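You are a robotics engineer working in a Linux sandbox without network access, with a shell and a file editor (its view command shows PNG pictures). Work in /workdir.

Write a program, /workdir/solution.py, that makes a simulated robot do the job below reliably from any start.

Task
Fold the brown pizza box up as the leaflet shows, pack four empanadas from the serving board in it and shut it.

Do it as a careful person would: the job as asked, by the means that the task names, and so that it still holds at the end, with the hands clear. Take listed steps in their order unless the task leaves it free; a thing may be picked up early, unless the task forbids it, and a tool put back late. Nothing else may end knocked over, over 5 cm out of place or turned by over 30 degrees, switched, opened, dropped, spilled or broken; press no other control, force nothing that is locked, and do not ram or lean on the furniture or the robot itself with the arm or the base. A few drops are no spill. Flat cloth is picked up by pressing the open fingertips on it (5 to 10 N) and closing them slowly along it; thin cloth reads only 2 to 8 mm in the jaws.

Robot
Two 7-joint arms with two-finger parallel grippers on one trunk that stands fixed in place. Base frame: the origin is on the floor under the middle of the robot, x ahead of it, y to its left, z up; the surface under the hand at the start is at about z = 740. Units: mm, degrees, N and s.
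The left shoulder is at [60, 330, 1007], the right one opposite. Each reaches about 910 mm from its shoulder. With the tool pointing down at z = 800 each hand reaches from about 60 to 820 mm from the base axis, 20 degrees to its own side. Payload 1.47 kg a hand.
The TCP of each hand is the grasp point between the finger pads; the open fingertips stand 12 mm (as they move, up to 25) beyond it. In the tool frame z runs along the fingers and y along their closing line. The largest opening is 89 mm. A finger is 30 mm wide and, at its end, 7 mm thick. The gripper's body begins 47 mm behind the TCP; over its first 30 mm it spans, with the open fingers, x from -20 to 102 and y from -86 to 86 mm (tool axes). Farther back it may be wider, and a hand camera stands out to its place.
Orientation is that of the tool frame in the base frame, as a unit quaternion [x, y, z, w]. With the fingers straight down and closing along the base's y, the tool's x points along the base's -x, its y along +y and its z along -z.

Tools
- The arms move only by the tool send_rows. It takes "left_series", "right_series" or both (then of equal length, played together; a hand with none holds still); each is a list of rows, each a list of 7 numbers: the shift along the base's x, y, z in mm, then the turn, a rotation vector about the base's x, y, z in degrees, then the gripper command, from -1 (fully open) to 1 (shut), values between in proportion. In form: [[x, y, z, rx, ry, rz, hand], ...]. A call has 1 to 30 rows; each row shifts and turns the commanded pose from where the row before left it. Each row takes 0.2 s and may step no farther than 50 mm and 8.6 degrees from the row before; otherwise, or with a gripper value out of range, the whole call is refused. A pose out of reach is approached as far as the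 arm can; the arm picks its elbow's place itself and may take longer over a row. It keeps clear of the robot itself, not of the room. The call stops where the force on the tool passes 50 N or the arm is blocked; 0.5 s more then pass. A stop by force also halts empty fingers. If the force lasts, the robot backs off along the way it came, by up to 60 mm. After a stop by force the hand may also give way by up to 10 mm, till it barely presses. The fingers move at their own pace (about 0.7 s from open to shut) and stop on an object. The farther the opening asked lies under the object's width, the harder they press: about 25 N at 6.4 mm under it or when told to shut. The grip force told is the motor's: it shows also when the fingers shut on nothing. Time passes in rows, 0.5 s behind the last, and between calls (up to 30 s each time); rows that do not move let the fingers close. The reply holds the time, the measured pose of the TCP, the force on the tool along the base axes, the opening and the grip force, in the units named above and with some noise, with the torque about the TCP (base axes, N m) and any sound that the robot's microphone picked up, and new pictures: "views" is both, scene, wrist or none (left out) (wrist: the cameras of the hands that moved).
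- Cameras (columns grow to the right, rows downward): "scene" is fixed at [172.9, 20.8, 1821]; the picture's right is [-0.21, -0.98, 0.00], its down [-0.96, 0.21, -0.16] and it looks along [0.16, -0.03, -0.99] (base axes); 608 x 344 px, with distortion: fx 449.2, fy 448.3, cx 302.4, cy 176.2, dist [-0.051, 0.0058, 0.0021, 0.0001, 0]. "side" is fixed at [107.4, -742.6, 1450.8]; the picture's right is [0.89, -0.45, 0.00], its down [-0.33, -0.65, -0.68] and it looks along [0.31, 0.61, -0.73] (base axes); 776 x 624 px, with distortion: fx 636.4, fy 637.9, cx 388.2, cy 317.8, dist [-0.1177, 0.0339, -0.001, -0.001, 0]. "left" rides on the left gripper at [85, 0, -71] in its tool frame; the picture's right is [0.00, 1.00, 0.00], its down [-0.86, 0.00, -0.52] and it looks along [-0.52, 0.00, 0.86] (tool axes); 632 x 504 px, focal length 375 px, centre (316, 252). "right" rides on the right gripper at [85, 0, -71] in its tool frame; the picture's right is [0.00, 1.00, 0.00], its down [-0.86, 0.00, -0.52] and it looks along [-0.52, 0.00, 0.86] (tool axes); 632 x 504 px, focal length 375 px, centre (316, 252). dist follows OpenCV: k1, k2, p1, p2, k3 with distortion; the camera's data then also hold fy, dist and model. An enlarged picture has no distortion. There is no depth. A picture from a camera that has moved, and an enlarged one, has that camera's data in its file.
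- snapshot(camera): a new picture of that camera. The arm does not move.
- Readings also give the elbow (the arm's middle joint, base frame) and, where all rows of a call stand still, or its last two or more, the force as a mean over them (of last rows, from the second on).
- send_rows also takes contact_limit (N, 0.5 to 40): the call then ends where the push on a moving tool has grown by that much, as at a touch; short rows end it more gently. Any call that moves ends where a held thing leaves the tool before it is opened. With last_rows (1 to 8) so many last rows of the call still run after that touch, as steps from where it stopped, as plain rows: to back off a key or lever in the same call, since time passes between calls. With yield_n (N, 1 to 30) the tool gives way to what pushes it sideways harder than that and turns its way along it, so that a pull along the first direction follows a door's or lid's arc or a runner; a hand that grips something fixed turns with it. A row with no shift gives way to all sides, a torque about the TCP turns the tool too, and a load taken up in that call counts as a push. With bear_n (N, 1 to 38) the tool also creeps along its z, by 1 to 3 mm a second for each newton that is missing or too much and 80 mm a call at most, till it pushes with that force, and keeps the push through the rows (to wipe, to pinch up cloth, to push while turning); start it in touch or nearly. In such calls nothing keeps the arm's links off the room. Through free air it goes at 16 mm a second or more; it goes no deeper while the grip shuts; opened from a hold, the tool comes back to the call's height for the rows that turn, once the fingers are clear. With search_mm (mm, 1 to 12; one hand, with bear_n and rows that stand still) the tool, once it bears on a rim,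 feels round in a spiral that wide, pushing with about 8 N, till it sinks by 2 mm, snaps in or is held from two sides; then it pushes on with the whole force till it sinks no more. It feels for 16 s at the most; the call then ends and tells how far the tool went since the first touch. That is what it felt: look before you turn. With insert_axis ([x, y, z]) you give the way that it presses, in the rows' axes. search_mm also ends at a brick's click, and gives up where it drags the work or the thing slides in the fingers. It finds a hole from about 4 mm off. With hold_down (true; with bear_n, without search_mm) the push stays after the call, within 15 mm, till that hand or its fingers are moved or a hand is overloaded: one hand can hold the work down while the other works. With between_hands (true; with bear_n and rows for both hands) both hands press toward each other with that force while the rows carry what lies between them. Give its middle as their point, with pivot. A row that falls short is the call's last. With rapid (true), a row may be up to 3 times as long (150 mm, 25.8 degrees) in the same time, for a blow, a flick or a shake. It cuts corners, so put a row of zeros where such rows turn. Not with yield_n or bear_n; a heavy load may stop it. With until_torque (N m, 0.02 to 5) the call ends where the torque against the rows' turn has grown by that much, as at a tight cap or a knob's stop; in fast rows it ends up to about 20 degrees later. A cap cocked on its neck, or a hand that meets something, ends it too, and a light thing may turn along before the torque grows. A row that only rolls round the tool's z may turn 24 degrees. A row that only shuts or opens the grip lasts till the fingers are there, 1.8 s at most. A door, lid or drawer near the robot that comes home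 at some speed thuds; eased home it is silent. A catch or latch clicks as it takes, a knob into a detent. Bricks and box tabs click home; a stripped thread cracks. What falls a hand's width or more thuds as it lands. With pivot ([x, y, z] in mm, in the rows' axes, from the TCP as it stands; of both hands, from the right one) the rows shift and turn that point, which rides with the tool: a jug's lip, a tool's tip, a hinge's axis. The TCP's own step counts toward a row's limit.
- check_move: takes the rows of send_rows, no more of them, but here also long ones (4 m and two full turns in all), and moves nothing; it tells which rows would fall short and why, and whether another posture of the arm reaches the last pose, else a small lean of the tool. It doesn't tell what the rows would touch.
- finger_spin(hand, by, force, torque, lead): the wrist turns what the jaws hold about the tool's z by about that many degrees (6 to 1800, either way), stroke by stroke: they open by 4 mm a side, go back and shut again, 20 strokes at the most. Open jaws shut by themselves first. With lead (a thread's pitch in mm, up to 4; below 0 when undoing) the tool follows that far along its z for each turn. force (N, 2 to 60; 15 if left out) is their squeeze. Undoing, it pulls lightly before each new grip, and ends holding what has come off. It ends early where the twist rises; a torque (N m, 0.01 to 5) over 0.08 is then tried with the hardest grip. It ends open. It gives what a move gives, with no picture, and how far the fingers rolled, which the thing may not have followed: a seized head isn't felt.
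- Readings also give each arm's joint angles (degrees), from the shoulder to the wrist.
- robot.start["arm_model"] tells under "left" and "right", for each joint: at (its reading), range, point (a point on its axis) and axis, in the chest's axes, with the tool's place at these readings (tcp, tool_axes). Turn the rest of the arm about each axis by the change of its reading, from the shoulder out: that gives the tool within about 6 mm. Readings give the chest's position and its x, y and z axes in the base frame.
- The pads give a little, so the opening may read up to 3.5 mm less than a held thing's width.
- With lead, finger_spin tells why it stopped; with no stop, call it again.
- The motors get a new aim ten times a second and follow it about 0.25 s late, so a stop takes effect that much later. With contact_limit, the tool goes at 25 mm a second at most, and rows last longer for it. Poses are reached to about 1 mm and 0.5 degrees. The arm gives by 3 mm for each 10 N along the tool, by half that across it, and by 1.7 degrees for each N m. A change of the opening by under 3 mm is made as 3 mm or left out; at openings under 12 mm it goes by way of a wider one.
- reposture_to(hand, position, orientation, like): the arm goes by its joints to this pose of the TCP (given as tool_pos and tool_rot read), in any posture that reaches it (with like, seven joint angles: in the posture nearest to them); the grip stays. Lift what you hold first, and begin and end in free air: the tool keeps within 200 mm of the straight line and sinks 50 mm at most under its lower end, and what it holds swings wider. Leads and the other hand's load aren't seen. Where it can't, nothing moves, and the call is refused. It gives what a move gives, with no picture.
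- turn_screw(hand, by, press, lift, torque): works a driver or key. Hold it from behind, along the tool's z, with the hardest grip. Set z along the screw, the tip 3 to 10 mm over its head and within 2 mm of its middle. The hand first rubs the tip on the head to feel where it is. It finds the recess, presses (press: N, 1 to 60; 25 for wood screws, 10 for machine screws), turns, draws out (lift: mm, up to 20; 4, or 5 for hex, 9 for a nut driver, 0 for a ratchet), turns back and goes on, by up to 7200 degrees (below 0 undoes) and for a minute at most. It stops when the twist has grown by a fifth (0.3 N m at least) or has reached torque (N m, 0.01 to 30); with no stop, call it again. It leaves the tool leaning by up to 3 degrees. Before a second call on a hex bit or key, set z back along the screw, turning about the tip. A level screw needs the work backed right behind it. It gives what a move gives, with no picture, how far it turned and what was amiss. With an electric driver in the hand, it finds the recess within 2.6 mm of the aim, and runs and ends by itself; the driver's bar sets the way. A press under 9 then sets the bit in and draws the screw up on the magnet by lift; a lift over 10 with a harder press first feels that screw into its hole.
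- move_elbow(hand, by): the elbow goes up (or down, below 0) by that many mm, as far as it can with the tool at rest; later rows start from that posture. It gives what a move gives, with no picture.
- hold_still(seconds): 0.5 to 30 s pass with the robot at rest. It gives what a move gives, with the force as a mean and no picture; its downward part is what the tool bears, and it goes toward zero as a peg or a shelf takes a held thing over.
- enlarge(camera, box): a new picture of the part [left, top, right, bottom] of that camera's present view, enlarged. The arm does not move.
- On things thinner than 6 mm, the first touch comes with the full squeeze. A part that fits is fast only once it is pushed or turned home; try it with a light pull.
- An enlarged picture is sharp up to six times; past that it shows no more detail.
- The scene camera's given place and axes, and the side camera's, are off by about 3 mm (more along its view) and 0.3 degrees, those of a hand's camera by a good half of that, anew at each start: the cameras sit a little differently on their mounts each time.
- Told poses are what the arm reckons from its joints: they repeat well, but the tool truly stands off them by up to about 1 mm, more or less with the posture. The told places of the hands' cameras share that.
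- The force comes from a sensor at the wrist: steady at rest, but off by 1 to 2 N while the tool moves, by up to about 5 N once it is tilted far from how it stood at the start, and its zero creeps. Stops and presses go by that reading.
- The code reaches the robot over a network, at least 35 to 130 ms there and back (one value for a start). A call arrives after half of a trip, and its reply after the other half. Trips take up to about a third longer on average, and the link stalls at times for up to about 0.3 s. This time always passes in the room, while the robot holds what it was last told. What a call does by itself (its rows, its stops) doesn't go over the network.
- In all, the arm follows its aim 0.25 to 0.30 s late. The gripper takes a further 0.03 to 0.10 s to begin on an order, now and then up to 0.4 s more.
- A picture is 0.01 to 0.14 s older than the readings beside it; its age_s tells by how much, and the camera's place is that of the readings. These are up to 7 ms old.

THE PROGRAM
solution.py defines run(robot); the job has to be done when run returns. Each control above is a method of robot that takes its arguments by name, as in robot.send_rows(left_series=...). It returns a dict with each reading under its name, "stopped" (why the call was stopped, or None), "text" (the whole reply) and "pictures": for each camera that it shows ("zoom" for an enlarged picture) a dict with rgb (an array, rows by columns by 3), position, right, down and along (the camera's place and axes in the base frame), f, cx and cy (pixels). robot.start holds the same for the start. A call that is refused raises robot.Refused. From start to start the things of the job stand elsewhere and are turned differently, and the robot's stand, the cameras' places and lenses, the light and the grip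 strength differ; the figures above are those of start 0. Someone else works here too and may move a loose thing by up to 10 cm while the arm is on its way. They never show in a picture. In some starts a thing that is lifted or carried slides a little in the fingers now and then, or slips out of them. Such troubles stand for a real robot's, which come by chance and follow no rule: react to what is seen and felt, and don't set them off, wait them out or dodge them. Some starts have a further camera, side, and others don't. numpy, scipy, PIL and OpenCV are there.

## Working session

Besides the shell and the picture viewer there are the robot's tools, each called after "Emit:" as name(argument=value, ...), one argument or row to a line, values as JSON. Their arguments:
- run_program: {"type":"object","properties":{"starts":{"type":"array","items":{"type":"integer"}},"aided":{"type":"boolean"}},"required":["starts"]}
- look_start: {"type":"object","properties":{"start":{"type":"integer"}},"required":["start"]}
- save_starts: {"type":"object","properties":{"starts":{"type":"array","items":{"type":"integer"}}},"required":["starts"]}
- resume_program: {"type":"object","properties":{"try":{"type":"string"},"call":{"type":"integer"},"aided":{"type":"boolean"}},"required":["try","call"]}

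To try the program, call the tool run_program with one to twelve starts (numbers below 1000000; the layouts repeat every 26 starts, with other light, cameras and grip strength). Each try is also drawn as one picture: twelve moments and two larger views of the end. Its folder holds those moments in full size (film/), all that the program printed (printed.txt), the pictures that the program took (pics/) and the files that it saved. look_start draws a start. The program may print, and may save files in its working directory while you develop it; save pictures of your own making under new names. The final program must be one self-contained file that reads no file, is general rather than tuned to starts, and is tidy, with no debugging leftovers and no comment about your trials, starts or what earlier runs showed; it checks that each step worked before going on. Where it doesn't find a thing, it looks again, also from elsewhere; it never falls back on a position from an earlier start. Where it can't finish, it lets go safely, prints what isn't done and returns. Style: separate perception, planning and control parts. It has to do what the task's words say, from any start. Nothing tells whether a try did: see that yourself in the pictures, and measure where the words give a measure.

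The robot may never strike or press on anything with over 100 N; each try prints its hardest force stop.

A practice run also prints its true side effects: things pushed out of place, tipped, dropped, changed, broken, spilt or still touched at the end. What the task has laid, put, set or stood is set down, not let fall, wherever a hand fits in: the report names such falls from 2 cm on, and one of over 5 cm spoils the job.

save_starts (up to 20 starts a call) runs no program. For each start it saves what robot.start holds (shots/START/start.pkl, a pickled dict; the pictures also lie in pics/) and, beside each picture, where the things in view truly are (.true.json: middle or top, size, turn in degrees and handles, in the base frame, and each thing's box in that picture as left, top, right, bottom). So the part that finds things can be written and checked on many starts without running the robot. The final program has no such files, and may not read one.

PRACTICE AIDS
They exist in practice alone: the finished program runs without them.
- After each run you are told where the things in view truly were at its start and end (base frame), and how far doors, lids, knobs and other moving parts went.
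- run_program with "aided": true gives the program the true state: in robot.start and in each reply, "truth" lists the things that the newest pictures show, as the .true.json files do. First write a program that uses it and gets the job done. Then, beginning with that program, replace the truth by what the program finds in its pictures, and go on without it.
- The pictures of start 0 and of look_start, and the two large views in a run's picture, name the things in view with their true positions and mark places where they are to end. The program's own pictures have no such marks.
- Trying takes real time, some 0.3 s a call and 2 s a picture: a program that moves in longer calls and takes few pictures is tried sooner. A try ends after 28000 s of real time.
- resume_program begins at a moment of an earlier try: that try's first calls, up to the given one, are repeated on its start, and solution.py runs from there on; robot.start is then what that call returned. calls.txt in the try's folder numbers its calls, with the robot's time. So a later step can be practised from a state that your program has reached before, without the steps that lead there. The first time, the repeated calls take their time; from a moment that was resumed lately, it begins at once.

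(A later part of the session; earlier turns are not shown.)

```bash
cd /workdir
for s in 7 2; do grep '^G' runs/046_start$s/log.txt | sed -E 's/^G \(([^)]*)\) [0-9]+ /\1|/' | awk -F'|' '{if($1!=p){printf "\n%s: ",$1; p=$1}; printf "%s ", $2}'; done
```

```text
45.6, 44.0: >45.6/0.5>44.8/4.5^44.8/4.6 >45.6/0.7>45.2/1.1L^45.2/1.6 >46.0/0.2>44.5/3.6^44.5/3.7 >46.0/0.1>44.5/3.0^44.5/2.9 >45.6/1.0>44.5/3.7^44.5/4.0 >45.6/0.3>44.5/1.3L^44.5/1.9 >45.2/0.1>44.5/2.3L^44.5/1.7 >45.2/0.1>45.2/0.0^45.2/1.0 >45.2/0.1>45.2/0.1^45.2/0.1 >45.6/0.6>45.6/0.1^45.2/0.0 >45.6/0.5>45.6/0.4^45.6/0.1 >45.6/0.6>45.6/0.3^45.6/0.5 >45.6/0.2>44.8/2.1L^44.5/1.1 >45.2/0.1>45.2/0.3^45.2/0.0 >45.2/0.1>44.5/1.5L^44.5/1.4 >45.2/0.3>45.2/0.1^45.2/0.0 >45.2/0.4>45.2/0.2^45.2/0.1 >45.2/0.6>45.2/0.3^45.2/0.0 >45.2/0.3>44.8/1.1L^44.8/1.4 >45.6/0.0>45.6/0.1^45.6/0.0 
45.6, 42.6: >45.6/0.9>44.1/5.5^44.1/5.4 >46.0/0.4>44.5/6.0^44.5/6.0 >46.0/1.1>44.5/5.6^44.5/5.4 >46.0/0.6>44.5/5.6^44.5/5.0 >45.6/0.5L>44.1/4.4^44.1/4.4 >45.6/0.1>44.1/4.2^44.1/4.6 >45.6/0.1>43.3/0.1L^43.3/1.1 >46.0/0.6>42.9/1.5^42.9/1.5 >45.6/0.8>43.3/1.3^43.3/0.7 >45.2/0.2>42.9/1.8^42.9/1.6 >46.0/0.4>42.9/0.7L^42.9/1.7 >46.0/0.1>43.3/1.1^43.3/0.6 >45.2/0.8>43.3/2.3^42.9/1.2 >46.0/0.1>43.3/0.3^43.3/1.5 >45.2/0.5>42.9/1.7^42.9/1.4 >45.6/0.1>43.3/0.6^43.3/0.1 >46.0/0.1>42.9/1.7^42.9/2.3 >45.6/0.2>43.3/0.8^43.3/0.5 >46.0/0.0>42.6/0.0L^42.9/1.0 >45.6/0.2>42.9/0.7^42.9/0.9 
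45.6, 44.4: >46.0/0.1>45.2/1.9L^44.8/1.7 >46.0/0.5>44.5/3.6^44.5/3.8 >45.6/1.0>45.2/2.6L^44.8/2.3 >46.0/0.9>45.2/2.2L^44.8/1.8 >46.0/0.7>45.2/1.0L^44.8/1.3 >46.0/0.1>46.0/0.3^45.6/0.0 >46.0/0.1>46.0/0.0^45.6/0.1 >46.0/0.5>46.0/0.2^45.6/0.1 >46.0/0.1>46.0/0.0^46.0/0.1 >46.0/0.3>46.0/0.4^46.0/0.2 >46.0/0.2>46.0/0.1^46.0/0.0 >46.0/0.1>46.0/0.3^46.0/0.1 >46.0/0.1>46.0/0.2^46.0/0.2 >46.0/0.0>46.0/0.1^46.0/0.1 >46.0/0.2>46.0/0.2^46.0/0.1 >46.0/0.3>46.0/0.1^46.0/0.0 >46.0/0.3>46.0/0.0^46.0/0.1 >46.0/0.0>46.0/0.3^46.0/0.0 >46.0/0.0>46.0/0.1^46.0/0.0 >46.0/0.1>46.0/0.1^46.0/0.0 
45.8, 44.9, 44.0: >46.4/0.2>44.8/0.2L>45.2/0.4^53.6/0.3 >45.6/0.2>45.6/0.2>44.5/0.1L^44.8/0.7 >46.0/0.1>46.0/0.1>44.1/2.6^44.1/2.3 >45.6/0.0>45.6/0.1>45.6/0.0^45.6/0.0 >45.6/0.3>45.6/0.5>45.6/0.6^45.6/0.3 >45.6/0.6>45.6/0.3>45.6/0.2^45.6/0.2 >45.6/0.1>45.6/0.0>45.6/0.3^45.6/0.1 >45.6/0.1>45.6/0.0>45.6/0.0^45.6/0.0 >45.6/0.5>45.6/0.4>45.6/0.2^45.6/0.1 >45.6/0.1>45.6/0.1>45.6/0.5^45.6/0.1 >45.6/0.2>45.6/0.0>45.6/0.4^45.6/0.2 >45.6/0.4>45.6/0.4>45.6/0.3^45.6/0.1 >45.6/0.3>45.6/0.1>45.6/0.1^45.6/0.3 >45.6/0.0>45.6/0.2>45.6/0.0^45.6/0.4 >45.6/0.3>45.6/0.1>45.6/0.2^45.6/0.1 >45.6/0.5>45.6/0.3>45.6/0.4^45.6/0.1 >45.6/0.1>45.6/0.4>45.6/0.2^45.6/0.1 >45.6/0.1>45.6/0.2>45.6/0.3^45.6/0.0 >45.6/1.1>45.6/0.3>45.6/0.4^45.6/0.1 >45.6/0.3>45.6/0.3>45.6/0.6^45.6/0.0 
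45.6, 44.0: >45.6/0.9>44.7/2.9^44.7/2.7 >46.0/0.5>44.7/0.8L^44.7/1.5 >46.0/0.6>44.3/2.5L^44.3/2.2 >45.6/0.7>44.1/1.1L^44.1/1.1 >46.0/0.1>43.7/1.6^43.7/2.0 >45.6/0.1>45.6/0.2^45.6/0.1 >45.6/0.1>45.6/0.3^45.6/0.1 >45.6/0.1>45.6/0.8^45.6/0.1 >45.6/0.3>45.6/0.1^45.6/0.0 >45.6/0.4>45.6/0.2^45.6/0.1 >45.6/0.3>45.6/0.6^45.6/0.6 >45.6/0.3>45.6/0.3^45.6/0.0 >45.6/0.4>45.6/0.2^45.6/0.0 >45.6/0.1>45.6/0.1^45.6/0.0 >45.6/0.0>45.6/0.3^45.6/0.2 >45.6/0.3>45.6/0.2^45.6/0.0 >45.6/0.3>45.6/0.1^45.6/0.0 >45.6/0.2>45.6/0.5^45.6/0.0 >45.6/0.1>45.6/0.6^45.6/0.2 >45.6/0.3>45.6/0.5^45.6/0.1 
45.6, 42.6: >45.6/1.1>44.1/5.4^44.1/5.4 >46.0/1.0>44.3/5.6^44.3/5.5 >46.0/1.2>44.3/5.0^44.3/5.2 >46.4/0.8>44.3/5.1^44.3/4.6 >45.6/0.9>44.1/5.9^44.1/6.0 >46.0/0.5>44.1/5.1^44.1/4.6 >46.0/0.5>44.3/5.7^44.1/5.6 >46.0/0.1>44.3/5.8^44.3/4.9 >46.0/0.3>44.3/5.0^44.1/5.2 >46.0/0.3>44.3/4.3^44.3/4.6 >46.4/0.9>44.3/5.1^44.3/5.2 >46.0/0.1>44.1/4.5^44.1/4.9 >46.0/0.4>44.1/4.8^44.1/6.2 >46.4/0.2>44.7/4.8^44.7/4.1 >45.6/1.3>44.1/6.1^44.1/5.8 >46.0/0.9>44.1/5.2^44.1/4.7 >46.0/0.6>44.3/4.8^44.3/5.0 >46.0/0.4>44.3/5.5^44.3/5.8 >46.0/0.9>44.3/4.4^44.3/4.9 >46.0/0.4>44.3/4.3^44.3/4.6 
45.6, 44.4: >46.4/0.3>44.7/1.4L^44.7/1.9 >46.0/0.5>44.7/1.1L^44.7/0.9 >46.0/0.1>46.0/0.1^46.0/0.3 >46.0/0.0>46.0/0.1^46.0/0.0 >46.0/0.0>46.0/0.1^46.0/0.0 >46.0/0.0>46.0/0.3^46.0/0.0 >46.0/0.4>46.0/0.7^46.0/0.0 >46.0/0.5>46.0/0.1^46.0/0.3 >46.0/0.9>46.0/0.3^46.0/0.1 >46.0/0.3>46.0/0.1^46.0/0.0 >46.0/0.3>46.0/0.1^46.0/0.5 >46.0/0.1>46.0/0.4^46.0/0.0 >46.0/0.0>46.0/0.1^46.0/0.0 >46.0/0.2>46.0/0.4^46.0/0.1 >46.0/0.2>46.0/0.2^46.0/0.1 >46.0/0.1>46.0/0.4^46.0/0.7 >46.0/0.6>46.0/0.1^46.0/0.0 >46.0/0.0>46.0/0.2^46.0/0.0 >46.0/0.0>46.0/0.0^46.0/0.0 >46.0/0.2>46.0/0.3^46.0/0.0 
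45.8, 44.9, 44.0: >45.6/1.1>45.6/1.3>45.1/3.9L^44.7/3.0 >46.0/0.6>46.0/1.1>45.1/3.0L^44.7/3.0 >46.0/0.6>45.6/1.4>44.7/3.4^44.7/2.9 >46.0/0.6>46.0/1.2>44.1/0.6L^44.1/0.9 >46.0/0.5>46.0/0.8>44.1/1.8^44.1/1.9 >45.6/0.4>45.6/0.2>45.6/0.5^45.6/0.0 >46.0/0.0>45.6/0.0>45.6/0.1^45.6/0.0 >45.6/0.2>45.6/0.1>45.6/0.0^45.6/0.3 >46.0/0.5>46.0/0.4>43.7/1.7^43.7/1.6 >45.6/0.6>45.6/0.4>45.6/0.0^45.6/0.2 >45.6/0.5>45.6/0.1>45.6/0.0^45.6/0.1 >45.6/0.1>45.6/0.1>45.6/0.0^45.6/0.0 >45.6/0.7>45.6/0.1>45.6/0.1^45.6/0.0 >45.6/0.1>45.6/0.5>45.6/0.6^45.6/0.1 >45.6/0.0>45.6/0.1>45.6/0.0^45.6/0.0 >45.6/0.8>45.6/0.3>45.6/0.0^45.6/0.2 >45.6/0.4>45.6/0.2>45.6/0.2^45.6/0.1 >45.6/0.4>45.6/0.1>45.6/0.4^45.6/0.0 >45.6/0.2>45.6/0.6>45.6/0.1^45.6/0.0 >45.6/0.3>45.6/0.3>45.6/0.2^45.6/0.0 
```

```bash
cd /workdir && for s in 25 1 5 6 8 9 11 14 16; do echo "== $s"; grep -E "grip<grip_gently|load<" runs/046_start$s/log.txt | sed -E 's/.* o([0-9.]+)/\1/; s/ STOP.*/L/; s/ [a-z]+=-?[0-9]+//g; s/ g/\//' | awk '/^6[12]/{printf "\n"} {printf "%s | ", $0}'; echo; done
```

```text
== 25

61.9 z0.20  | 46.4  | 41.5/15.3  | 44.4 z-0.10  | 
61.9 z0.20  | 46.0  | 43.6/1.9  | 43.6/1.1 z-0.60  | 
61.6 z0.40  | 46.0  | 44.4/3.5  | 44.4/3.1 z-0.70  | 
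62.4 z0.00  | 45.6  | 44.9/1.7L | 43.9/5.3L | 42.8/4.7  | 42.8/4.9 z-0.50  | 
61.9 z0.30  | 46.0  | 44.4/2.9  | 44.4/3.2 z-0.80  | 
== 1

61.6 z-0.50  | 45.9  | 45.1/2.5  | 45.1/2.6 z-1.00  | 
62.4 z-0.60  | 45.6/1.3  | 45.1/2.7  | 45.1/2.6 z-0.90  | 
61.6 z-0.40  | 45.9  | 45.1/3.0  | 45.1/2.6 z-1.20  | 
62.1 z0.20  | 45.6  | 44.8/2.8  | 44.8/3.2 z-1.00  | 
== 5

61.6 z0.00  | 45.9  | 44.0/1.1L | 44.5  | 42.8L | 
61.9 z0.10  | 45.1  | 45.1  | 42.8/1.1  | 42.8/1.2  | 
61.6 z0.10  | 45.6  | 45.6  | 42.8  | 42.8  | 
61.6 z0.00  | 45.6  | 45.6  | 42.8  | 42.8  | 
== 6

61.5 z0.40  | 46.1  | 44.0L | 43.2L | 43.2/1.7  | 
62.4 z0.20  | 45.2  | 45.2  | 43.2  | 43.2/1.6  | 
61.5 z0.20  | 45.6  | 45.6  | 43.2/1.4  | 43.2/1.2  | 
62.4 z0.20  | 45.2  | 45.2  | 43.2  | 43.2/1.4  | 
== 8

61.6 z0.00  | 46.0  | 44.9/2.3L | 44.9/2.4  | 44.9/2.3 z-0.70  | 
62.3 z0.00  | 45.5  | 44.4/1.2L | 44.4/1.4  | 43.9/2.6  | 43.9/2.9 z-1.00  | 
61.6 z0.00  | 46.0  | 44.9/1.2L | 43.9/2.8L | 43.9/2.2  | 43.9/1.9 z-0.90  | 
62.1 z-0.10  | 45.5/1.2  | 46.0  | 43.9/1.1  | 43.7/1.7  | 
61.6 z-0.10  | 45.5  | 45.5  | 43.7/2.0  | 43.7/2.1 z-0.80  | 
== 9

62.1 z-0.10  | 46.1  | 44.4/3.7  | 44.4/3.5 z-0.90  | 
62.4 z0.20  | 45.6  | 44.4L | 43.2L | 42.8/1.7L | 
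61.5 z0.30  | 45.6  | 45.6  | 43.2/1.5  | 43.2/1.4  | 
61.5 z-0.10  | 46.1  | 44.4/3.7  | 44.4/3.7 z-0.60  | 
61.5 z0.10  | 45.6  | 43.2  | 43.2/1.1  | 43.2  | 
62.4 z0.00  | 45.2  | 45.2  | 43.2/1.2  | 43.2/1.6  | 
== 11

61.9 z-0.40  | 46.0  | 44.7/3.4  | 44.7/3.2 z-0.40  | 
61.9 z-0.20  | 45.6  | 44.3L | 45.1L | 43.3/1.8  | 43.3/2.3 z-0.80  | 
61.9 z-0.10  | 46.0  | 44.7/3.5  | 44.7/3.4 z-0.90  | 
61.5 z0.20  | 46.0  | 44.7/3.7  | 44.7/4.0 z-0.80  | 
== 14

61.9 z0.30  | 45.5/1.1  | 44.7/1.5L | 43.9/3.2  | 43.9/2.5 z-0.40  | 
61.9 z0.50  | 45.5/1.1  | 44.5/1.2L | 43.2/3.7L | 43.2/3.6  | 43.2/3.7 z-0.50  | 
61.6 z0.60  | 46.0  | 44.5/4.1  | 44.5/3.5 z-0.40  | 
61.6 z0.40  | 46.0  | 44.5/3.8  | 44.5/2.7 z-0.40  | 
== 16

62.3 z-0.40  | 45.6  | 44.8/2.2  | 44.8/2.5 z-1.30  | 
61.6 z-0.60  | 46.0  | 44.5/3.3  | 44.5/3.6 z-1.50  | 
61.9 z-0.70  | 46.4  | 44.8/2.8  | 44.5/3.1 z-1.30  | 
61.9 z-0.40  | 46.0/1.2  | 44.5/3.5  | 44.5/2.7 z-1.10  | 
62.3 z-0.50  | 45.6  | 45.2/2.8L | 44.1/4.5  | 44.1/4.6 z-0.90  | 
```

```bash
cd /workdir; ls; wc -l src/*.py
```

```text
build.py
col.py
crop.py
dev.py
dry.py
e1.py
e10.py
e11.py
e12.py
e13.py
e14.py
e15.py
e16.py
e17.py
e18.py
e19.py
e2.py
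e20.py
e21.py
e22.py
e23.py
e24.py
e25.py
e26.py
e27.py
e28.py
e29.py
e3.py
e30.py
e4.py
e5.py
e6.py
e7.py
e8.py
e9.py
ed.py
fitk.py
fl.sh
geo.py
h_grip.py
h_grip2.py
h_mix.py
kin.py
lay.py
lg.sh
lib0.py
mont.py
my
off.py
pics
rect.py
runs
shots
solution.py
src
start0
steps.py
steps_onehand.py
summ.py
t10.py
t11.py
t2.py
t3.py
t4.py
t5.py
t6.py
t7.py
t8.py
t9.py
t_fit.py
top.py
  172 src/p0_head.py
  370 src/p1_see.py
  360 src/p2_plan.py
  156 src/p3_ctrl.py
  624 src/p4_job.py
 1682 total
```

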